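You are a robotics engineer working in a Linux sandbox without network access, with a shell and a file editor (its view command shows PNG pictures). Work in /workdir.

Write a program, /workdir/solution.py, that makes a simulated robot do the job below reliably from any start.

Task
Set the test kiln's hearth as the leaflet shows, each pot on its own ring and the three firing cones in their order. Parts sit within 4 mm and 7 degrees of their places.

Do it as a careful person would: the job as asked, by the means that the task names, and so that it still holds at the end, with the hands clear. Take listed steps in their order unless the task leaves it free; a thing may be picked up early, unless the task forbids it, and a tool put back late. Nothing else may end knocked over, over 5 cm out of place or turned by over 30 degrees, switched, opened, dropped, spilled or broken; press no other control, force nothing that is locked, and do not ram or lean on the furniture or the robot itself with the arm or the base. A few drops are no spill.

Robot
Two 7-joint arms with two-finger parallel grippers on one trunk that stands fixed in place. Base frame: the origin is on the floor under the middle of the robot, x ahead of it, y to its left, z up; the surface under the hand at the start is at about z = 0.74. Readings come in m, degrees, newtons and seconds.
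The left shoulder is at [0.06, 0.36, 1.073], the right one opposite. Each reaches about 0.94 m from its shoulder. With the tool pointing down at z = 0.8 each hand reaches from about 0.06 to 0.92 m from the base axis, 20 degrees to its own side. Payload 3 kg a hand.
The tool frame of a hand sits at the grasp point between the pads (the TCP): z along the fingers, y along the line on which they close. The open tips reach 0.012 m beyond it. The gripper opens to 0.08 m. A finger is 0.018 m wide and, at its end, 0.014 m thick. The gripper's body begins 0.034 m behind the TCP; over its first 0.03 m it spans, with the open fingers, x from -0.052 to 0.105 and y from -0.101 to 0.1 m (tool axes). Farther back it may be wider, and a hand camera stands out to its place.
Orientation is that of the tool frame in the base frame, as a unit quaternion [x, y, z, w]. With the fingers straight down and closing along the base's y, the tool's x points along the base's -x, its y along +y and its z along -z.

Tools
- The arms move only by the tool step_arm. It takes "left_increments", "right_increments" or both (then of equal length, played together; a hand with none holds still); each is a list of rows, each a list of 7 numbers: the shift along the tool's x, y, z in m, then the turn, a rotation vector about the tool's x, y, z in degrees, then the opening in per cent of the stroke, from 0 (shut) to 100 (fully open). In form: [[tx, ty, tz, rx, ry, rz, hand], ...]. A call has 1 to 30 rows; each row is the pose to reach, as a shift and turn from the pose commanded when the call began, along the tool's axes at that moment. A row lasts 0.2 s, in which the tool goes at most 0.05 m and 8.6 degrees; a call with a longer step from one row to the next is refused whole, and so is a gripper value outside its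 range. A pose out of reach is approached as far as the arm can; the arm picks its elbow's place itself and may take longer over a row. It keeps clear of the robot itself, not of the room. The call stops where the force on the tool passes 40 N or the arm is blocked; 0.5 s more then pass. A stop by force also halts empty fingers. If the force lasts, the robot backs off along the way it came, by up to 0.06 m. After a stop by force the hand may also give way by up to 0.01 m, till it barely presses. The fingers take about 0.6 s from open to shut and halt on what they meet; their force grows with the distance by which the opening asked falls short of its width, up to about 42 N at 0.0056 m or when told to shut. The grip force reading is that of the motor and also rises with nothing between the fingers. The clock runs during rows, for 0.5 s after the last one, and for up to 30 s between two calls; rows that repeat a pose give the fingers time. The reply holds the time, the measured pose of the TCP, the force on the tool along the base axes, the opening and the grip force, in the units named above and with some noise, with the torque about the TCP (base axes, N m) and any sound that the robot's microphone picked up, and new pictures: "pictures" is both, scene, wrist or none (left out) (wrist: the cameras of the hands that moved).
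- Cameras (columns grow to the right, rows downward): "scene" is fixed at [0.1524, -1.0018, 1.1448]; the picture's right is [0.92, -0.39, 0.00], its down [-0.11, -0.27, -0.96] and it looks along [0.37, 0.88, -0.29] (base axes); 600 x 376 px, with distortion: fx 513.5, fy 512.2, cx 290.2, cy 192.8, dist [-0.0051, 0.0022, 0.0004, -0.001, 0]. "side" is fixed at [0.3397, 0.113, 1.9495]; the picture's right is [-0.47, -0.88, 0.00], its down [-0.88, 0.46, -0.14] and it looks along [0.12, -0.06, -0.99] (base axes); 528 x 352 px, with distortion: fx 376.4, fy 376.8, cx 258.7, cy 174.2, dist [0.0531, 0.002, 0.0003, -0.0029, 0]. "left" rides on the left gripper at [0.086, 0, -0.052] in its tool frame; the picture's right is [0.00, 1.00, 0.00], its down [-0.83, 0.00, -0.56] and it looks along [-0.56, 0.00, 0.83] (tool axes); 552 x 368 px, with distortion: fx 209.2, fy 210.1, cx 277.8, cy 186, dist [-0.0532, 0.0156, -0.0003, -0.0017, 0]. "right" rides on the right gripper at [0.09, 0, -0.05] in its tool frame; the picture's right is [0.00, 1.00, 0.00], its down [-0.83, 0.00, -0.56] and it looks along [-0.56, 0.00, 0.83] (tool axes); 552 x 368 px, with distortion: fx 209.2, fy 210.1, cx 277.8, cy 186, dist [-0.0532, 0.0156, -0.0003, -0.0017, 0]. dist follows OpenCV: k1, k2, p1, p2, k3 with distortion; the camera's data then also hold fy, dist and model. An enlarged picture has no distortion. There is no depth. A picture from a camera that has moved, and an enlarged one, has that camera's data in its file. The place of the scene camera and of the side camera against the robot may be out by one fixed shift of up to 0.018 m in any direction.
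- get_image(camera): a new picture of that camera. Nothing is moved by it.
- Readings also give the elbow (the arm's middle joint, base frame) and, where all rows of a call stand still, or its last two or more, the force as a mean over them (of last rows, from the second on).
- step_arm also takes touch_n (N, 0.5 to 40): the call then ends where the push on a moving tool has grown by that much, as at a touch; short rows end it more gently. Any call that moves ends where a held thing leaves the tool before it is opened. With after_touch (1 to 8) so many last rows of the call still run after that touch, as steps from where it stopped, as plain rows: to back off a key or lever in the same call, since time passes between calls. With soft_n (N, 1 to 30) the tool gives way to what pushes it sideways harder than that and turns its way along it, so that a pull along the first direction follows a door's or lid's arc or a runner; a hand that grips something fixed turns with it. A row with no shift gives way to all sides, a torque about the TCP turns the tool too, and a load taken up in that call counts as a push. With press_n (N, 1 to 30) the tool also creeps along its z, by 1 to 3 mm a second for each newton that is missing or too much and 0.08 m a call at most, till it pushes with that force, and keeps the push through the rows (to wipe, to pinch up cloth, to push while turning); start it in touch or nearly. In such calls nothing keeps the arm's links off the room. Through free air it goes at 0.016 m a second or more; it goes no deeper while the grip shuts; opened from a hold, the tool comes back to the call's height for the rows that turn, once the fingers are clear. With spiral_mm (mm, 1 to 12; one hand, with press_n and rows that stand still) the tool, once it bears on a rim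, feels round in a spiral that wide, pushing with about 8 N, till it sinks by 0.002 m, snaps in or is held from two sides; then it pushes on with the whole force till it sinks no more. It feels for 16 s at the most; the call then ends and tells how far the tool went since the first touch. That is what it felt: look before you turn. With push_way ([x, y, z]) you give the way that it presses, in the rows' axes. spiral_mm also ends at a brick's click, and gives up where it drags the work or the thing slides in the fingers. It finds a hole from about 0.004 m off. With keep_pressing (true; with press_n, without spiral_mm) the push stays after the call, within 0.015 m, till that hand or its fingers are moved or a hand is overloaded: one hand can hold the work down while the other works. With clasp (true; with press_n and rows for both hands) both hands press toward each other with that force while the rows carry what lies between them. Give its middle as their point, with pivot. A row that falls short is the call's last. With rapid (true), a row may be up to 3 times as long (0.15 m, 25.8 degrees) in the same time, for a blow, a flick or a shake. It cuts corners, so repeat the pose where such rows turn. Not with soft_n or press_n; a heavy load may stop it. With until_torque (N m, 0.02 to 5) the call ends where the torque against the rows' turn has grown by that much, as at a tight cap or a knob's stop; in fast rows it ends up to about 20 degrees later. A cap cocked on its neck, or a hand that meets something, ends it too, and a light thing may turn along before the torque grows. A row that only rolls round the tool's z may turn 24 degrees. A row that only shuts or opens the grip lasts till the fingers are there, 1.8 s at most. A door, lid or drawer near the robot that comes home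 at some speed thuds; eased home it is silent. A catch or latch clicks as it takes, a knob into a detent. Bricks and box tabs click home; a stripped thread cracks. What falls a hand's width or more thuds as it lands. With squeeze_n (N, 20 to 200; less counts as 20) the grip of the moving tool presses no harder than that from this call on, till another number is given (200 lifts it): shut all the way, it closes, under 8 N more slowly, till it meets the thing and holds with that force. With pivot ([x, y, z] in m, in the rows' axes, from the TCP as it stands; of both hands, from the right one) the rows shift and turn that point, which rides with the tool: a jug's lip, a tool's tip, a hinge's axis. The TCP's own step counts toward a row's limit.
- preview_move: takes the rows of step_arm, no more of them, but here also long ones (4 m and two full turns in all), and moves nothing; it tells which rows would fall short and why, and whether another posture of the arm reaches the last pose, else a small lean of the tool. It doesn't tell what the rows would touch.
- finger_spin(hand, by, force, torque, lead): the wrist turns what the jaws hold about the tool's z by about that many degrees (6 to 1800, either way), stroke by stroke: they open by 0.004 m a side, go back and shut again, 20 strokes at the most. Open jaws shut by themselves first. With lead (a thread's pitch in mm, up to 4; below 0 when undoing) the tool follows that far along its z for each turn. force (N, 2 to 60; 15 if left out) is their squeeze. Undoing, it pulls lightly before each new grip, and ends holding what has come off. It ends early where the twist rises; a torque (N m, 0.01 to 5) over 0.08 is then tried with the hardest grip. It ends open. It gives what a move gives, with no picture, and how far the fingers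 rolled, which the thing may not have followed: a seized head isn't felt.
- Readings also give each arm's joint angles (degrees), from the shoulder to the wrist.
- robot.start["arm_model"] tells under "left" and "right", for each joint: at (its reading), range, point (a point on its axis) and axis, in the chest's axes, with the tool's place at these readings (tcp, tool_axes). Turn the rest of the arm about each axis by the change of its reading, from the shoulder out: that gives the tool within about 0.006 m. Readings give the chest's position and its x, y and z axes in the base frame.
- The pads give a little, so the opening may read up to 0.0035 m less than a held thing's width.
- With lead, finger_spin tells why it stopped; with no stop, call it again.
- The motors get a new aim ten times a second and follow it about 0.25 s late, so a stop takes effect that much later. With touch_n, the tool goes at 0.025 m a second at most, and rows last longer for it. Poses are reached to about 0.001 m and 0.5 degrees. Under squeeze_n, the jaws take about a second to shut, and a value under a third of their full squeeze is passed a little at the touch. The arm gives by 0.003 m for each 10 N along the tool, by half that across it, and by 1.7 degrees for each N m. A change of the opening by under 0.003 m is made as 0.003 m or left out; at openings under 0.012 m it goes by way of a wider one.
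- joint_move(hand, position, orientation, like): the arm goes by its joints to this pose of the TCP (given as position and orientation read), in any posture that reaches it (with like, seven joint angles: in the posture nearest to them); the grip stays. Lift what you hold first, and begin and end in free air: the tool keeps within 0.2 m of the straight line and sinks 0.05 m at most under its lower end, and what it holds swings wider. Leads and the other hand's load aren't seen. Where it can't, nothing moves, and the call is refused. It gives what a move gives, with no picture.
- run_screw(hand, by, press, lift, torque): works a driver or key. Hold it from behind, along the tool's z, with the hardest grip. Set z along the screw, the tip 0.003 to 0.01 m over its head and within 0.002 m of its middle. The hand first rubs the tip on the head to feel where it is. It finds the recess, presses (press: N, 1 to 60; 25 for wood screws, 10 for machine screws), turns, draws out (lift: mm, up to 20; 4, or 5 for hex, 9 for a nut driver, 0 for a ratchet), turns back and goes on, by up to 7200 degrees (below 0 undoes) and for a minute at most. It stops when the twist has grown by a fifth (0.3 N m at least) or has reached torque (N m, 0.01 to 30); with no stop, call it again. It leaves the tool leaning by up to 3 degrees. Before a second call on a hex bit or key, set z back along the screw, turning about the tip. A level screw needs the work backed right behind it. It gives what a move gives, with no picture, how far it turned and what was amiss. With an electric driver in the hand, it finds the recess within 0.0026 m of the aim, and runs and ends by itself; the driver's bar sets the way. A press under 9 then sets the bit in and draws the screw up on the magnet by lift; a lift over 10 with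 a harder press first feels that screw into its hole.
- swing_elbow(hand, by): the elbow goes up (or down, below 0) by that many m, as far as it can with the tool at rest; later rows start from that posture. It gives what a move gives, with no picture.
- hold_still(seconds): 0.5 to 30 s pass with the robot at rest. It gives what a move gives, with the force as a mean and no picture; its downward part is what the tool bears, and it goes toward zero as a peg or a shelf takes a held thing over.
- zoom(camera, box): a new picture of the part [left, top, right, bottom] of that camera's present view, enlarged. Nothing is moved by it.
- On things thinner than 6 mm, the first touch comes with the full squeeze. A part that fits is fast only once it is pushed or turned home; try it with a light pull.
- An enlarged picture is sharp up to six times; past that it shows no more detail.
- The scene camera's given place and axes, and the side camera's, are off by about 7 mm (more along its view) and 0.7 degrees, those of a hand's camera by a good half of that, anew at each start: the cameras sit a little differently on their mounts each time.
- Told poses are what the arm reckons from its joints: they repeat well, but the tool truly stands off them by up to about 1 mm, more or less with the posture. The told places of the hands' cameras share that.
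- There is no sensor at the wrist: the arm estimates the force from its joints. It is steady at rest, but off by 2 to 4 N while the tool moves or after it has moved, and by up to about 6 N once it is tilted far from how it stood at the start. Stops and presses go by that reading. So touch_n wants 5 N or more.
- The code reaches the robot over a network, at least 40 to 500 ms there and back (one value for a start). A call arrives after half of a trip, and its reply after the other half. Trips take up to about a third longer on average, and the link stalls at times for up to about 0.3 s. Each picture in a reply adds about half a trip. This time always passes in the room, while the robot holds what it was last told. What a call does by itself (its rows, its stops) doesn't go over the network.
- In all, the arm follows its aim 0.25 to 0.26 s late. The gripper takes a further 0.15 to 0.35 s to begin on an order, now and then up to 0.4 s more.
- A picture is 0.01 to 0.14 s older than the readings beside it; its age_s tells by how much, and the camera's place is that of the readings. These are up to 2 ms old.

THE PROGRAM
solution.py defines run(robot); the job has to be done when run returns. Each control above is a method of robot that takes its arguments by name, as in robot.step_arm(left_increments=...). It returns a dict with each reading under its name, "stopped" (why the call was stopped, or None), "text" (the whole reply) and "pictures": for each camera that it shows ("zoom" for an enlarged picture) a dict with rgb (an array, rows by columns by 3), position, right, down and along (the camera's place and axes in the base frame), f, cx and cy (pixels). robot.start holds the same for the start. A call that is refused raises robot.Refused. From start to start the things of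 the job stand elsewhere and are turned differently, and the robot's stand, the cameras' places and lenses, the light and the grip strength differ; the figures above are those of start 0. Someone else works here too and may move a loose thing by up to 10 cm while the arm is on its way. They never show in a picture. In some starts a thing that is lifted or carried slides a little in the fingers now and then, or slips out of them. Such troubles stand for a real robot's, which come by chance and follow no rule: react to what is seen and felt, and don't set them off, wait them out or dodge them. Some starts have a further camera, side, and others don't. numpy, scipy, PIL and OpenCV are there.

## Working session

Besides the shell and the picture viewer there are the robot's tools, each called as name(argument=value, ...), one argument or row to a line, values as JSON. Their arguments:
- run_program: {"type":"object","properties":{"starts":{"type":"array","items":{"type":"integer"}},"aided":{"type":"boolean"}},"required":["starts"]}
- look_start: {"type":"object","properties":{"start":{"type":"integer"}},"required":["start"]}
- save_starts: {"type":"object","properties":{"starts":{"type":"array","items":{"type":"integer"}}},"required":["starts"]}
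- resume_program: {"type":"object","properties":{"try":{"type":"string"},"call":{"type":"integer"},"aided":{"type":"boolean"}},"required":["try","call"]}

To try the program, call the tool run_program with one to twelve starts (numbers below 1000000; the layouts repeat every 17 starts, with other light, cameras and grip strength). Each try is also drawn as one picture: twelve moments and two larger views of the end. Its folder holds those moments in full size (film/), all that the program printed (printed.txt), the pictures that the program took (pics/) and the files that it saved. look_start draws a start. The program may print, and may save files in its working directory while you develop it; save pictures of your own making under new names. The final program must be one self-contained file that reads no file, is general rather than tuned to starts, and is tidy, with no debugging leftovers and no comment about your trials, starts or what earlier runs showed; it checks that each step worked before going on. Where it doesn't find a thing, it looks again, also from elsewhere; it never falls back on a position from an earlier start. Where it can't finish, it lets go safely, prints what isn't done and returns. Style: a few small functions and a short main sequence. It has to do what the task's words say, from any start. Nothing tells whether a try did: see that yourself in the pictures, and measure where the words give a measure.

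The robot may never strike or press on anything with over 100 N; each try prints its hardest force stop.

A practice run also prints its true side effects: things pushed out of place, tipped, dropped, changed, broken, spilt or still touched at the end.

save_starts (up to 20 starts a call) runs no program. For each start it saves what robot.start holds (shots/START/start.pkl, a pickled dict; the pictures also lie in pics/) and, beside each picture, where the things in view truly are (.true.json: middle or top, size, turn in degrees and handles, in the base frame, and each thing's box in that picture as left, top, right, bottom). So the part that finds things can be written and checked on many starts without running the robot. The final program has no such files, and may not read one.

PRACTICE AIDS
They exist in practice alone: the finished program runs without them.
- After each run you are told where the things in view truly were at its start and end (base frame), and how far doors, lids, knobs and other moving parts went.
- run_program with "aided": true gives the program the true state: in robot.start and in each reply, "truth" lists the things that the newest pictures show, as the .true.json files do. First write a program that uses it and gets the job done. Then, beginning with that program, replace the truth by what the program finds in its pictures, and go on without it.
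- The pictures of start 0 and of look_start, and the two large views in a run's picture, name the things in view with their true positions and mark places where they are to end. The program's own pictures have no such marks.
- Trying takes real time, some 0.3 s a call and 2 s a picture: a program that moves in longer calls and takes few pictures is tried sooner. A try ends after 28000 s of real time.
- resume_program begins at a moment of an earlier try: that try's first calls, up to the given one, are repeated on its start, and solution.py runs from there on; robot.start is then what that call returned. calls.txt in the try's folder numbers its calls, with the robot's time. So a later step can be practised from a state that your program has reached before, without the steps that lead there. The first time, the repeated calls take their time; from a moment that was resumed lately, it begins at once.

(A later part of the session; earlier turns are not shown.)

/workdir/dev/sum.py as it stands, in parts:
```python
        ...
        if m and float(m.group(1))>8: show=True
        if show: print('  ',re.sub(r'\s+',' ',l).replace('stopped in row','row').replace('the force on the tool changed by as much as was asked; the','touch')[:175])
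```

run_program(
  starts=[502,504,505,506],
  aided=true,
)

```text
start 502: the program ran to its end; ended at 2802 s after 1338 calls; force stops 4, the hardest at 68 N; side effects: none; picture: runs/044_start502/film.png
truly, at the start (base frame, m): tall kiln prop middle [0.762, 0.086, 0.793], turned -127.0 degrees; tall kiln prop middle [0.497, 0.144, 0.793], turned -128.0 degrees; tall kiln prop middle [0.468, 0.215, 0.793], turned 175.0 degrees; green bud bottle middle [0.668, -0.428, 0.778], turned -104.0 degrees; black bud bottle middle [0.526, -0.41, 0.778], turned -116.0 degrees; blue bud bottle middle [0.432, -0.389, 0.778], turned 40.0 degrees; three-ring kiln shelf middle [0.712, 0.27, 0.779], turned -72.0 degrees; short kiln prop middle [0.511, 0.304, 0.779], turned 169.0 degrees; short kiln prop middle [0.516, 0.032, 0.779], turned 7.0 degrees; short kiln prop middle [0.421, 0.347, 0.779], turned -51.0 degrees; white sake cup middle [0.507, -0.531, 0.763], turned 167.0 degrees; red sake cup middle [0.516, -0.186, 0.763], turned 24.0 degrees; yellow sake cup middle [0.512, -0.3, 0.763], turned 30.0 degrees; top kiln shelf middle [0.673, -0.258, 0.779], turned -93.0 degrees; brown salt jar middle [0.762, -0.454, 0.759], turned -71.0 degrees; salt jar lid middle [0.839, -0.097, 0.753], turned 116.0 degrees
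truly, at the end (base frame, m): tall kiln prop middle [0.762, 0.086, 0.793], turned -127.0 degrees; tall kiln prop middle [0.497, 0.144, 0.793], turned -128.0 degrees; tall kiln prop middle [0.468, 0.215, 0.793], turned 175.0 degrees; green bud bottle middle [0.668, -0.428, 0.778], turned -104.0 degrees; black bud bottle middle [0.526, -0.41, 0.778], turned -116.0 degrees; blue bud bottle middle [0.432, -0.389, 0.778], turned 40.0 degrees; three-ring kiln shelf middle [0.712, 0.27, 0.779], turned -72.0 degrees; short kiln prop middle [0.511, 0.304, 0.779], turned 169.0 degrees; short kiln prop middle [0.516, 0.032, 0.779], turned 7.0 degrees; short kiln prop middle [0.421, 0.347, 0.779], turned -51.0 degrees; white sake cup middle [0.705, -0.519, 0.763], turned -169.0 degrees; red sake cup middle [0.516, -0.186, 0.763], turned 24.0 degrees; yellow sake cup middle [0.512, -0.3, 0.763], turned 30.0 degrees; top kiln shelf middle [0.673, -0.258, 0.779], turned -93.0 degrees; brown salt jar middle [0.762, -0.454, 0.759], turned -71.0 degrees; salt jar lid middle [0.657, -0.58, 0.753], turned -4.0 degrees
the pink cone was missed by the fingers
the pink cone was missed by the fingers
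the pink cone was missed by the fingers
the pink cone was missed by the fingers
the pink cone was missed by the fingers
the pink cone was missed by the fingers
the pink cone was missed by the fingers
the pink cone was missed by the fingers
the pink cone was missed by the fingers
the right arm was stopped in row 9 (right hand): the force on the tool passed its limit at 68 N (the readings are from after the stop); the commanded pose is now the measured one
the lid is not where it was
the lid was missed by the fingers
the yellow cone was missed by the fingers
the yellow cone was missed by the fingers
the yellow cone was missed by the fingers
the yellow cone was missed by the fingers
the yellow cone was missed by the fingers
the yellow cone was missed by the fingers
the yellow cone was missed by the fingers
the yellow cone was missed by the fingers
the yellow cone was missed by the fingers
the yellow cone was missed by the fingers
the lid is not where it was
the lid was missed by the fingers
the lid was missed by the fingers
the lid was missed by the fingers
the lid was missed by the fingers
the lid was missed by the fingers
the lid was missed by the fingers
the lid was missed by the fingers
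the lid was missed by the fingers
the lid was missed by the fingers
the green cone was missed by the fingers
the green cone was missed by the fingers
the green cone was missed by the fingers
the green cone was missed by the fingers
the green cone was missed by the fingers
the green cone was missed by the fingers
the green cone was missed by the fingers
the green cone was missed by the fingers
the green cone was missed by the fingers
the green cone was missed by the fingers
Stopped because end of the test. Not set: tall prop, tall prop, tall prop, black bottle, green bottle, blue bottle, three-ring shelf, short prop, short prop, short prop, red cup, white cup, yellow cup, top shelf, cone holder, jar, lid, pink cone, yellow cone, green cone

start 504: the program ran to its end; ended at 2429 s after 1228 calls; force stops 9, the hardest at 73 N; side effects: none; picture: runs/044_start504/film.png
truly, at the start (base frame, m): tall kiln prop middle [0.601, 0.0, 0.793], turned -125.0 degrees; tall kiln prop middle [0.531, 0.046, 0.793], turned 16.0 degrees; tall kiln prop middle [0.62, 0.4, 0.793], turned 70.0 degrees; green bud bottle middle [0.882, -0.464, 0.778], turned -96.0 degrees; black bud bottle middle [0.791, -0.544, 0.778], turned 25.0 degrees; blue bud bottle middle [0.89, -0.154, 0.778], turned 71.0 degrees; three-ring kiln shelf middle [0.781, 0.242, 0.779], turned -82.0 degrees; short kiln prop middle [0.578, 0.215, 0.779], turned -76.0 degrees; short kiln prop middle [0.538, 0.137, 0.779], turned -159.0 degrees; short kiln prop middle [0.569, 0.266, 0.779], turned 95.0 degrees; white sake cup middle [0.694, -0.601, 0.763], turned -13.0 degrees; red sake cup middle [0.558, -0.252, 0.763], turned 20.0 degrees; yellow sake cup middle [0.556, -0.355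, 0.763], turned -123.0 degrees; top kiln shelf middle [0.704, -0.287, 0.779], turned -99.0 degrees; brown salt jar middle [0.857, -0.324, 0.759], turned 55.0 degrees; salt jar lid middle [0.64, -0.458, 0.753], turned 173.0 degrees
truly, at the end (base frame, m): tall kiln prop middle [0.601, 0.0, 0.793], turned -125.0 degrees; tall kiln prop middle [0.531, 0.046, 0.793], turned 16.0 degrees; tall kiln prop middle [0.62, 0.4, 0.793], turned 70.0 degrees; green bud bottle middle [0.882, -0.464, 0.778], turned -96.0 degrees; black bud bottle middle [0.8, -0.611, 0.778], turned 18.0 degrees; blue bud bottle middle [0.89, -0.154, 0.778], turned 71.0 degrees; three-ring kiln shelf middle [0.781, 0.242, 0.779], turned -81.0 degrees; short kiln prop middle [0.578, 0.215, 0.779], turned -76.0 degrees; short kiln prop middle [0.538, 0.137, 0.779], turned -159.0 degrees; short kiln prop middle [0.569, 0.266, 0.779], turned 95.0 degrees; white sake cup middle [0.694, -0.601, 0.763], turned -13.0 degrees; red sake cup middle [0.558, -0.252, 0.763], turned 20.0 degrees; yellow sake cup middle [0.556, -0.355, 0.763], turned -123.0 degrees; top kiln shelf middle [0.704, -0.287, 0.779], turned -99.0 degrees; brown salt jar middle [0.857, -0.324, 0.759], turned 55.0 degrees; salt jar lid middle [0.639, -0.51, 0.753], turned 176.0 degrees
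the pink cone was missed by the fingers
the pink cone was missed by the fingers
the pink cone was missed by the fingers
the pink cone was missed by the fingers
the pink cone was missed by the fingers
the pink cone was missed by the fingers
the pink cone was missed by the fingers
the pink cone was missed by the fingers
the pink cone was missed by the fingers
the cone holder was in the way of the fingers
the lid was missed by the fingers
the lid was missed by the fingers
the lid was missed by the fingers
the pink cone was missed by the fingers
the lid is not where it was
the lid was missed by the fingers
the lid was missed by the fingers
the lid was missed by the fingers
the lid was missed by the fingers
the lid was missed by the fingers
the lid was missed by the fingers
the pink cone is not where it was
the pink cone was missed by the fingers
the pink cone was missed by the fingers
the pink cone was missed by the fingers
the pink cone was missed by the fingers
the yellow cone was missed by the fingers
the yellow cone was missed by the fingers
the yellow cone was missed by the fingers
the yellow cone was missed by the fingers
the yellow cone was missed by the fingers
the yellow cone was missed by the fingers
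the yellow cone was missed by the fingers
the yellow cone was missed by the fingers
the yellow cone was missed by the fingers
the yellow cone was missed by the fingers
Stopped because end of the test. Not set: tall prop, tall prop, tall prop, black bottle, green bottle, blue bottle, three-ring shelf, short prop, short prop, short prop, red cup, white cup, yellow cup, top shelf, cone holder, jar, lid, pink cone, yellow cone, green cone

start 505: the program ran to its end; ended at 2394 s after 1208 calls; force stops 12, the hardest at 54 N; side effects: none; picture: runs/044_start505/film.png
truly, at the start (base frame, m): tall kiln prop middle [0.461, 0.079, 0.793], turned -109.0 degrees; tall kiln prop middle [0.563, 0.213, 0.793], turned 91.0 degrees; tall kiln prop middle [0.57, 0.316, 0.793], turned 74.0 degrees; green bud bottle middle [0.871, -0.068, 0.778], turned -101.0 degrees; black bud bottle middle [0.796, -0.44, 0.778], turned -118.0 degrees; blue bud bottle middle [0.577, -0.186, 0.778], turned -74.0 degrees; three-ring kiln shelf middle [0.795, 0.221, 0.779], turned -90.0 degrees; short kiln prop middle [0.55, 0.428, 0.779], turned 180.0 degrees; short kiln prop middle [0.504, 0.333, 0.779], turned 70.0 degrees; short kiln prop middle [0.491, 0.273, 0.779], turned 20.0 degrees; white sake cup middle [0.584, -0.376, 0.763], turned 88.0 degrees; red sake cup middle [0.499, -0.234, 0.763], turned 72.0 degrees; yellow sake cup middle [0.578, -0.265, 0.763], turned -90.0 degrees; top kiln shelf middle [0.709, -0.253, 0.779], turned -89.0 degrees; brown salt jar middle [0.683, -0.472, 0.759], turned 7.0 degrees; salt jar lid middle [0.505, -0.365, 0.753], turned 152.0 degrees
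truly, at the end (base frame, m): tall kiln prop middle [0.461, 0.079, 0.793], turned -109.0 degrees; tall kiln prop middle [0.563, 0.213, 0.793], turned 91.0 degrees; tall kiln prop middle [0.57, 0.316, 0.793], turned 74.0 degrees; green bud bottle middle [0.871, -0.068, 0.778], turned -101.0 degrees; black bud bottle middle [0.796, -0.44, 0.778], turned -118.0 degrees; blue bud bottle middle [0.577, -0.186, 0.778], turned -74.0 degrees; three-ring kiln shelf middle [0.795, 0.221, 0.779], turned -90.0 degrees; short kiln prop middle [0.55, 0.428, 0.779], turned 180.0 degrees; short kiln prop middle [0.504, 0.333, 0.779], turned 70.0 degrees; short kiln prop middle [0.491, 0.273, 0.779], turned 20.0 degrees; white sake cup middle [0.584, -0.375, 0.763], turned 88.0 degrees; red sake cup middle [0.499, -0.234, 0.763], turned 72.0 degrees; yellow sake cup middle [0.578, -0.265, 0.763], turned -90.0 degrees; top kiln shelf middle [0.709, -0.253, 0.779], turned -89.0 degrees; brown salt jar middle [0.815, -0.519, 0.759], turned 15.0 degrees; salt jar lid middle [0.661, -0.527, 0.753], turned 22.0 degrees
the pink cone was missed by the fingers
the pink cone was missed by the fingers
the pink cone was missed by the fingers
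the pink cone was missed by the fingers
the pink cone was missed by the fingers
the pink cone was missed by the fingers
the pink cone was missed by the fingers
the pink cone was missed by the fingers
the pink cone was missed by the fingers
the pink cone was missed by the fingers
the lid is not where it was
the yellow cone was missed by the fingers
the yellow cone was missed by the fingers
the yellow cone was missed by the fingers
the yellow cone was missed by the fingers
the yellow cone was missed by the fingers
the yellow cone was missed by the fingers
the yellow cone was missed by the fingers
the yellow cone was missed by the fingers
the yellow cone was missed by the fingers
the lid is not where it was
the lid is not where it was
the lid is not where it was
the lid was missed by the fingers
the lid was missed by the fingers
the lid was missed by the fingers
the lid is not where it was
the lid was missed by the fingers
the right arm was stopped in row 3 (right hand): the force on the tool passed its limit at 40 N (the readings are from after the stop); the commanded pose is now the measured one
the green cone is not where it was
the green cone was missed by the fingers
the green cone was missed by the fingers
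the green cone was missed by the fingers
the green cone was missed by the fingers
the green cone was missed by the fingers
the green cone was missed by the fingers
the green cone was missed by the fingers
Stopped because end of the test. Not set: tall prop, tall prop, tall prop, black bottle, green bottle, blue bottle, three-ring shelf, short prop, short prop, short prop, red cup, white cup, yellow cup, top shelf, cone holder, jar, lid, pink cone, yellow cone, green cone

start 506: the program ran to its end; ended at 2332 s after 1123 calls; force stops 12, the hardest at 56 N; side effects: none; picture: runs/044_start506/film.png
truly, at the start (base frame, m): tall kiln prop middle [0.559, 0.064, 0.793], turned 30.0 degrees; tall kiln prop middle [0.478, 0.357, 0.793], turned 124.0 degrees; tall kiln prop middle [0.635, 0.177, 0.793], turned -89.0 degrees; green bud bottle middle [0.548, -0.403, 0.778], turned -41.0 degrees; black bud bottle middle [0.49, -0.278, 0.778], turned -115.0 degrees; blue bud bottle middle [0.868, -0.279, 0.778], turned -86.0 degrees; three-ring kiln shelf middle [0.776, 0.143, 0.779], turned -81.0 degrees; short kiln prop middle [0.499, 0.255, 0.779], turned -39.0 degrees; short kiln prop middle [0.64, 0.277, 0.779], turned -89.0 degrees; short kiln prop middle [0.518, 0.19, 0.779], turned -42.0 degrees; white sake cup middle [0.573, -0.29, 0.763], turned -166.0 degrees; red sake cup middle [0.473, -0.405, 0.763], turned 70.0 degrees; yellow sake cup middle [0.607, -0.568, 0.763], turned 164.0 degrees; top kiln shelf middle [0.707, -0.364, 0.779], turned -90.0 degrees; brown salt jar middle [0.719, -0.552, 0.759], turned 124.0 degrees; salt jar lid middle [0.497, -0.518, 0.753], turned -93.0 degrees
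truly, at the end (base frame, m): tall kiln prop middle [0.559, 0.064, 0.793], turned 30.0 degrees; tall kiln prop middle [0.478, 0.357, 0.793], turned 124.0 degrees; tall kiln prop middle [0.635, 0.177, 0.793], turned -89.0 degrees; green bud bottle middle [0.535, -0.617, 0.778], turned -92.0 degrees; black bud bottle middle [0.49, -0.278, 0.778], turned -115.0 degrees; blue bud bottle middle [0.868, -0.279, 0.778], turned -86.0 degrees; three-ring kiln shelf middle [0.776, 0.143, 0.779], turned -81.0 degrees; short kiln prop middle [0.499, 0.255, 0.779], turned -39.0 degrees; short kiln prop middle [0.64, 0.277, 0.779], turned -89.0 degrees; short kiln prop middle [0.518, 0.19, 0.779], turned -42.0 degrees; white sake cup middle [0.573, -0.29, 0.763], turned -166.0 degrees; red sake cup middle [0.476, -0.677, 0.763], turned 2.0 degrees; yellow sake cup middle [0.607, -0.568, 0.763], turned 164.0 degrees; top kiln shelf middle [0.707, -0.364, 0.779], turned -90.0 degrees; brown salt jar middle [0.535, -0.538, 0.759], turned -178.0 degrees; salt jar lid middle [0.502, -0.447, 0.753], turned 27.0 degrees
the left arm was stopped in row 4 (left hand): the force on the tool passed its limit at 40 N (the readings are from after the stop); the commanded pose is now the measured one
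the left arm was stopped in row 20 (left hand): the force on the tool passed its limit at 41 N (the readings are from after the stop); the commanded pose is now the measured one
the left arm was stopped in row 4 (left hand): the force on the tool passed its limit at 40 N (the readings are from after the stop); the commanded pose is now the measured one
the left arm was stopped in row 17 (left hand): the force on the tool passed its limit at 40 N (the readings are from after the stop); the commanded pose is now the measured one
the left arm was stopped in row 17 (left hand): the force on the tool passed its limit at 40 N (the readings are from after the stop); the commanded pose is now the measured one
the left arm was stopped in row 4 (left hand): the force on the tool passed its limit at 40 N (the readings are from after the stop); the commanded pose is now the measured one
the lid was missed by the fingers
the lid was missed by the fingers
the lid was missed by the fingers
the right arm fell short
the right arm fell short
the lid is not where it was
the lid was missed by the fingers
the lid was missed by the fingers
the yellow cone was missed by the fingers
the yellow cone was missed by the fingers
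the yellow cone was missed by the fingers
the yellow cone was missed by the fingers
the yellow cone was missed by the fingers
the yellow cone was missed by the fingers
the yellow cone was missed by the fingers
the yellow cone was missed by the fingers
the yellow cone was missed by the fingers
the green cone was missed by the fingers
the green cone was missed by the fingers
the green cone was missed by the fingers
the green cone was missed by the fingers
the jar slipped from the fingers
the green cone was missed by the fingers
the green cone was missed by the fingers
the green cone was missed by the fingers
the green cone was missed by the fingers
Stopped because end of the test. Not set: tall prop, tall prop, tall prop, black bottle, green bottle, blue bottle, three-ring shelf, short prop, short prop, short prop, red cup, white cup, yellow cup, top shelf, cone holder, jar, lid, pink cone, yellow cone, green cone
```

```bash
cd /workdir; tail -n 20 runs/044_*/rig.txt
```

```text
==> runs/044_start502/rig.txt <==
pink cone tilt 90 FAIL the pink cone would not sit in its place 299
cone holder tilt 0 ok 346
lid tilt 136 ok 505
yellow cone tilt 90 FAIL the yellow cone would not sit in its place 769
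cone holder tilt 0 ok 815
lid tilt 43 FAIL the lid would not sit in its place 1086
green cone tilt 90 FAIL the green cone would not sit in its place 1336

==> runs/044_start504/rig.txt <==
pink cone tilt 90 FAIL the pink cone would not sit in its place 294
cone holder tilt 90 ok 456
lid tilt 0 FAIL the pink cone would not sit in its place 971
yellow cone tilt 90 FAIL the yellow cone would not sit in its place 1224

==> runs/044_start505/rig.txt <==
pink cone tilt 90 FAIL the pink cone would not sit in its place 301
cone holder tilt 0 ok 346
lid tilt 178 ok 411
yellow cone tilt 90 FAIL the yellow cone would not sit in its place 669
cone holder tilt 90 ok 746
lid tilt 43 FAIL the lid would not sit in its place 974
green cone tilt 90 FAIL the green cone would not sit in its place 1206

==> runs/044_start506/rig.txt <==
pink cone tilt 90 FAIL the pink cone would not sit in its place 215
cone holder tilt 0 ok 265
lid tilt 44 FAIL the lid would not sit in its place 471
yellow cone tilt 90 FAIL the yellow cone would not sit in its place 728
cone holder tilt 0 ok 799
green cone tilt 90 FAIL the green cone would not sit in its place 1121
```

```bash
cd /workdir; f() { cut -c1-200 runs/044_start$1/trace.txt | grep -v settle | sed 's/the force on the tool changed by as much as was asked; the/touch/;s/the force on the tool passed its limit/FORCE/' | awk -v a=$2 -v b=$3 '$1>=a && $1<=b'; }; echo 502; f 502 55 130; echo; f 502 830 920; grep -h "passed its limit" runs/044_*/trace.txt | sed 's/the force on the tool passed its limit/FORCE/' | cut -c1-150
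```

```text
502
56   shut 0.0083 22.9 [-1.1, 1.2, 0.4]
60    SOUND {'heard': 'thud'}
60 RIG dropped pink cone [ 0.60215448 -0.5         0.8891793 ]
60 look_for pink cone
71   -> look_for pink cone middle [ 0.621 -0.453  0.745] tilt 90
71 bring pink cone [ 0.598 -0.473  0.745] -> [-197.7, -126.7, 5.0]
73 free_spots pink cone
73   !! NoWay no way was found to take the pink cone to its place
73 tug pink cone [ 0.621 -0.453  0.745]
79   fit pink cone  share 1.00 moved [0.2, 0.2, 0.0] tilt 90.0 dyaw -1.3 z 0.7446 
80    STOP stopped in row 15 (right hand): touch [0.6175, -0.452, 0.7653] [-0.5, 2.2, 0.0] 0.0
83 look_for pink cone
96   -> look_for pink cone middle [ 0.596 -0.523  0.745] tilt 90
96   -> tug True
98 free_spots pink cone
98   -> free_spots [ 0.649 -0.538  0.745] tilt 88
99 take right cost 2.5 tips 28 pick [-16.  18.  41.] place 180.0
103   fit pink cone  share 0.93 moved [-0.6, -0.2, 0.0] tilt 90.0 dyaw -0.2 z 0.7446 
106    STOP stopped in row 2 (right hand): the held thing left the tool; the commanded pose is now the [0.604, -0.5141, 0.7616] [-3.4, 4.4, 1.3] 0.0
107   shut 0.0 28.7 [-3.2, 3.8, 0.2]
108   !! Lost the pink cone was missed by the fingers
108 look_for pink cone
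119   -> look_for pink cone middle [ 0.595 -0.522  0.745] tilt 90
121 free_spots pink cone
121   -> free_spots [ 0.649 -0.538  0.745] tilt 88
122 take right cost 2.5 tips 28 pick [-16.  18.  41.] place 180.0
126   fit pink cone  share 0.93 moved [-0.3, -0.2, 0.0] tilt 90.0 dyaw -0.4 z 0.7446 
129    STOP stopped in row 1 (right hand): the held thing left the tool; the commanded pose is now the [0.6052, -0.5145, 0.7615] [-2.7, 3.2, -0.3] 0.0
130   shut 0.0 29.2 [-2.7, 3.1, -1.2]

836   -> look_for lid middle [ 0.885 -0.173  0.753] tilt 0 err [0.1, -0.6, 0.0] tilt 0
839 take right cost 4.8 tips 14 pick [ -0. -36. 180.] place 180.0
845   fit lid  share 1.00 moved [-0.0, 0.3, 0.0] tilt 0.0 dyaw 0.0 z 0.7400 ('err', [0.1, -0.3, 0.0], 0, '')
848   shut 0.0132 38.1 [3.3, 1.8, 4.5]
853    SOUND {'heard': 'thud'}
853 RIG dropped lid [ 0.70215448 -0.54        0.88928306]
853 look_for lid
867   -> look_for lid middle [ 0.547 -0.565  0.76 ] tilt 44 err [-5.2, -3.9, 6.9] tilt 136
867 bring lid [ 0.554 -0.56   0.751] -> [204.7, -97.3, 0.0]
869 tug lid [ 0.547 -0.565  0.76 ]
869   -> tug False
869 clear_around lid
869 free_spots white cup
869   -> free_spots [ 0.705 -0.52   0.74 ] tilt 0
869 bring white cup [ 0.508 -0.532  0.74 ] -> [69.8, -519.0, -0.0]
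870 take right cost 1.0 tips 28 pick [ -6.  -6. -45.] place -0.0
874   fit white cup  share 1.00 moved [-0.6, 1.0, 0.0] tilt 0.0 dyaw 0.0 z 0.7400 ('err', [-0.0, -0.3, 0.0], 0, '')
877   shut 0.0479 38.2 [0.2, 3.5, 2.1]
882   fit white cup held share 0.86 moved [-0.2, -0.0, 0.8] tilt 0.6 dyaw 0.0 z 0.7707 ('err', [-0.3, -0.7, 0.7], 0, '')
884    STOP stopped in row 7 (right hand): touch  [0.705, -0.5189, 0.7803] [1.7, 2.2, 0.3] 0.0479
887   fit white cup  share 1.00 moved [-0.2, 0.4, 0.0] tilt 0.0 dyaw 0.0 z 0.7400 ('err', [-0.3, -0.6, 0.0], 0, '')
891 take right cost 3.4 tips 14 pick [ 11. -16.  27.] place 105.0
895   fit lid  share 1.00 moved [-0.2, 0.1, 0.0] tilt 43.5 dyaw -0.2 z 0.7505 ('err', [-5.5, -3.8, 6.9], 136, '')
898   shut 0.0 30.0 [1.4, 1.8, 2.0]
899   !! Lost the lid was missed by the fingers
899 look_for lid
910   -> look_for lid middle [ 0.558 -0.574  0.76 ] tilt 44 err [-5.1, -4.5, 6.9] tilt 135
913 take right cost 3.3 tips 14 pick [ 11. -17.  36.] place 105.0
917   fit lid  share 1.00 moved [-0.3, 0.1, 0.0] tilt 44.4 dyaw -0.5 z 0.7506 ('err', [-5.4, -4.4, 6.9], 135, '')
920   shut 0.0 29.6 [0.9, 1.5, 0.7]
174    STOP stopped in row 1 (right hand): FORCE at 40 N (the reading [0.605, -0.5169, 0.7614] [1.6, 4.3, -0.4] 0.0
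386    STOP stopped in row 9 (right hand): FORCE at 68 N (the reading [0.6431, -0.5389, 0.7782] [-0.8, 1.0, 1.4] 0.01
386   !! Blocked the right arm was stopped in row 9 (right hand): FORCE at 68 N (the readings are from after the stop); the commanded pose is now the 
756    STOP stopped in row 1 (left hand): FORCE at 40 N (the readings [0.619, 0.1908, 0.7603] [0.1, -0.7, 3.1] 0.0033
1257    STOP stopped in row 1 (left hand): FORCE at 40 N (the readings [0.562, 0.3712, 0.7591] [2.1, 1.3, 0.3] 0.0041
104    STOP stopped in row 1 (right hand): FORCE at 47 N (the reading [0.7775, -0.4442, 0.7617] [-2.3, 1.3, 6.0] 0.0
281    STOP stopped in row 2 (right hand): FORCE at 43 N (the reading [0.7726, -0.4435, 0.7628] [1.0, -0.1, 0.7] 0.0
561    STOP stopped in row 1 (right hand): FORCE at 40 N (the reading [0.7768, -0.4452, 0.763] [-0.6, 1.8, 5.0] 0.002
890    STOP stopped in row 1 (right hand): FORCE at 40 N (the reading [0.7384, -0.4814, 0.7607] [0.9, 1.1, 2.1] 0.002
913    STOP stopped in row 2 (right hand): FORCE at 40 N (the reading [0.7381, -0.4814, 0.7617] [-0.7, 0.6, 0.1] 0.0
936    STOP stopped in row 1 (right hand): FORCE at 44 N (the reading [0.739, -0.4835, 0.7616] [-0.9, 2.9, 7.9] 0.0
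1007    STOP stopped in row 1 (right hand): FORCE at 73 N (the reading [0.6144, -0.6613, 0.7614] [0.9, 0.2, 1.7] 0.0
1144    STOP stopped in row 2 (right hand): FORCE at 46 N (the reading [0.617, -0.6604, 0.7609] [0.4, -0.3, 1.1] 0.0
1167    STOP stopped in row 1 (right hand): FORCE at 40 N (the reading [0.6205, -0.6593, 0.7612] [0.2, -0.2, 5.0] 0.0
83    STOP stopped in row 1 (right hand): FORCE at 40 N (the reading [0.5422, -0.4219, 0.762] [-1.1, 1.8, 4.6] 0.0
128    STOP stopped in row 1 (right hand): FORCE at 40 N (the reading [0.5448, -0.4243, 0.7617] [1.2, 0.3, 3.8] 0.0
196    STOP stopped in row 1 (right hand): FORCE at 54 N (the reading [0.5446, -0.4286, 0.7622] [0.2, 0.2, 3.1] 0.0
242    STOP stopped in row 1 (right hand): FORCE at 40 N (the reading [0.5458, -0.4282, 0.7618] [0.6, 0.2, 4.7] 0.0
287    STOP stopped in row 1 (right hand): FORCE at 41 N (the reading [0.5455, -0.4301, 0.7598] [0.0, 0.3, -0.2] 0.004
288    STOP stopped in row 2 (right hand): FORCE at 40 N (the reading [0.5465, -0.4304, 0.7614] [-0.5, 1.3, 4.6] 0.0
535    STOP stopped in row 1 (right hand): FORCE at 40 N (the reading [0.6352, -0.5128, 0.7607] [0.6, 1.0, 3.5] 0.0
581    STOP stopped in row 1 (right hand): FORCE at 40 N (the reading [0.6394, -0.5099, 0.7617] [-0.8, 2.0, 5.4] 0.0
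654    STOP stopped in row 1 (right hand): FORCE at 40 N (the reading [0.6403, -0.5084, 0.7619] [1.0, -0.2, 2.0] 0.002
1012    STOP stopped in row 3 (right hand): FORCE at 40 N (the reading [0.6986, -0.4371, 0.7636] [0.4, -1.2, -0.7] 0.0
1012   !! Blocked the right arm was stopped in row 3 (right hand): FORCE at 40 N (the readings are from after the stop); the commanded pose is now the
1061    STOP stopped in row 1 (right hand): FORCE at 40 N (the reading [0.7048, -0.4249, 0.7614] [0.9, 0.4, 4.2] 0.0
1171    STOP stopped in row 2 (right hand): FORCE at 40 N (the reading [0.6941, -0.4388, 0.7607] [0.8, 1.8, 3.0] 0.0
81    STOP stopped in row 4 (left hand): FORCE at 40 N (the readings [0.6245, 0.3202, 0.7634] [-0.6, -0.3, -0.1] 0.0
81   !! Blocked the left arm was stopped in row 4 (left hand): FORCE at 40 N (the readings are from after the stop); the commanded pose is now the mea
90    STOP stopped in row 20 (left hand): FORCE at 41 N (the reading [0.6506, 0.3369, 0.7541] [-1.1, -0.2, 0.6] 0.0001
90   !! Blocked the left arm was stopped in row 20 (left hand): FORCE at 41 N (the readings are from after the stop); the commanded pose is now the me
100    STOP stopped in row 4 (left hand): FORCE at 40 N (the readings [0.6667, 0.3499, 0.7541] [-2.3, -0.5, 0.8] 0.0
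100   !! Blocked the left arm was stopped in row 4 (left hand): FORCE at 40 N (the readings are from after the stop); the commanded pose is now the me
174    STOP stopped in row 17 (left hand): FORCE at 40 N (the reading [0.6509, 0.3324, 0.7541] [0.1, 0.1, -0.5] 0.0
174   !! Blocked the left arm was stopped in row 17 (left hand): FORCE at 40 N (the readings are from after the stop); the commanded pose is now the m
205    STOP stopped in row 17 (left hand): FORCE at 40 N (the reading [0.6546, 0.3325, 0.7542] [1.4, 0.2, 0.5] 0.0013
205   !! Blocked the left arm was stopped in row 17 (left hand): FORCE at 40 N (the readings are from after the stop); the commanded pose is now the m
215    STOP stopped in row 4 (left hand): FORCE at 40 N (the readings [0.6753, 0.3487, 0.7541] [0.6, 1.1, 1.5] 0.0
215   !! Blocked the left arm was stopped in row 4 (left hand): FORCE at 40 N (the readings are from after the stop); the commanded pose is now the me
601    STOP stopped in row 3 (left hand): FORCE at 56 N (the readings [0.7711, 0.3367, 0.7626] [-0.6, 0.4, 2.0] 0.0
647    STOP stopped in row 1 (left hand): FORCE at 47 N (the readings [0.7647, 0.3326, 0.7619] [-0.4, -1.7, 3.4] 0.0
693    STOP stopped in row 1 (left hand): FORCE at 42 N (the readings [0.7677, 0.3399, 0.7604] [-1.7, 0.7, 2.3] 0.0
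859    STOP stopped in row 1 (right hand): FORCE at 40 N (the reading [0.6737, -0.609, 0.7627] [-2.1, 0.4, 8.3] 0.0
882    STOP stopped in row 1 (right hand): FORCE at 49 N (the reading [0.6749, -0.6089, 0.7611] [-1.3, 3.4, 5.5] 0.0
1108    STOP stopped in row 1 (right hand): FORCE at 40 N (the reading [0.6873, -0.6065, 0.7606] [0.7, 3.1, 5.1] 0.0
```

```bash
cd /workdir; ls; ls src dev; wc -l src/*; ls runs | tail -8
```

```text
__pycache__
dev
pics
runs
shots
solution.py
src
start0
dev:
base.py
cal0.py
cal1.py
col0.py
data.py
e1.py
e2.py
e3.py
e4.py
endpics.py
fake.py
last.py
load.py
meas.py
meas2.py
mk.sh
mont.py
ov.py
raw.py
rec.py
refine.py
resume.py
rig1.py
rig2.py
rig3.py
rig4.py
rigsum.sh
show.py
src_v1
src_v2
src_v3
src_v4
src_v5
src_v6
sub.py
sum.py
surveys.pkl
t1.py
t10.py
t11.py
t12.py
t13.py
t14.py
t14b.py
t15.py
t16.py
t17.py
t18.py
t19.py
t2.py
t20.py
t21.py
t22.py
t23.py
t3.py
t4.py
t5.py
t6.py
t7.py
t8.py
t9.py
tools.py
vis0.py
why.py
worlds

src:
a_model.py
b_vision.py
c_arm.py
d_plan.py
e_survey.py
f_work.py
g_parts.py
z_main.py
  195 src/a_model.py
  311 src/b_vision.py
  200 src/c_arm.py
  229 src/d_plan.py
  102 src/e_survey.py
  155 src/f_work.py
  385 src/g_parts.py
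   13 src/z_main.py
 1590 total
043_start500
043_start501
043_start502
043_start503
044_start502
044_start504
044_start505
044_start506
```

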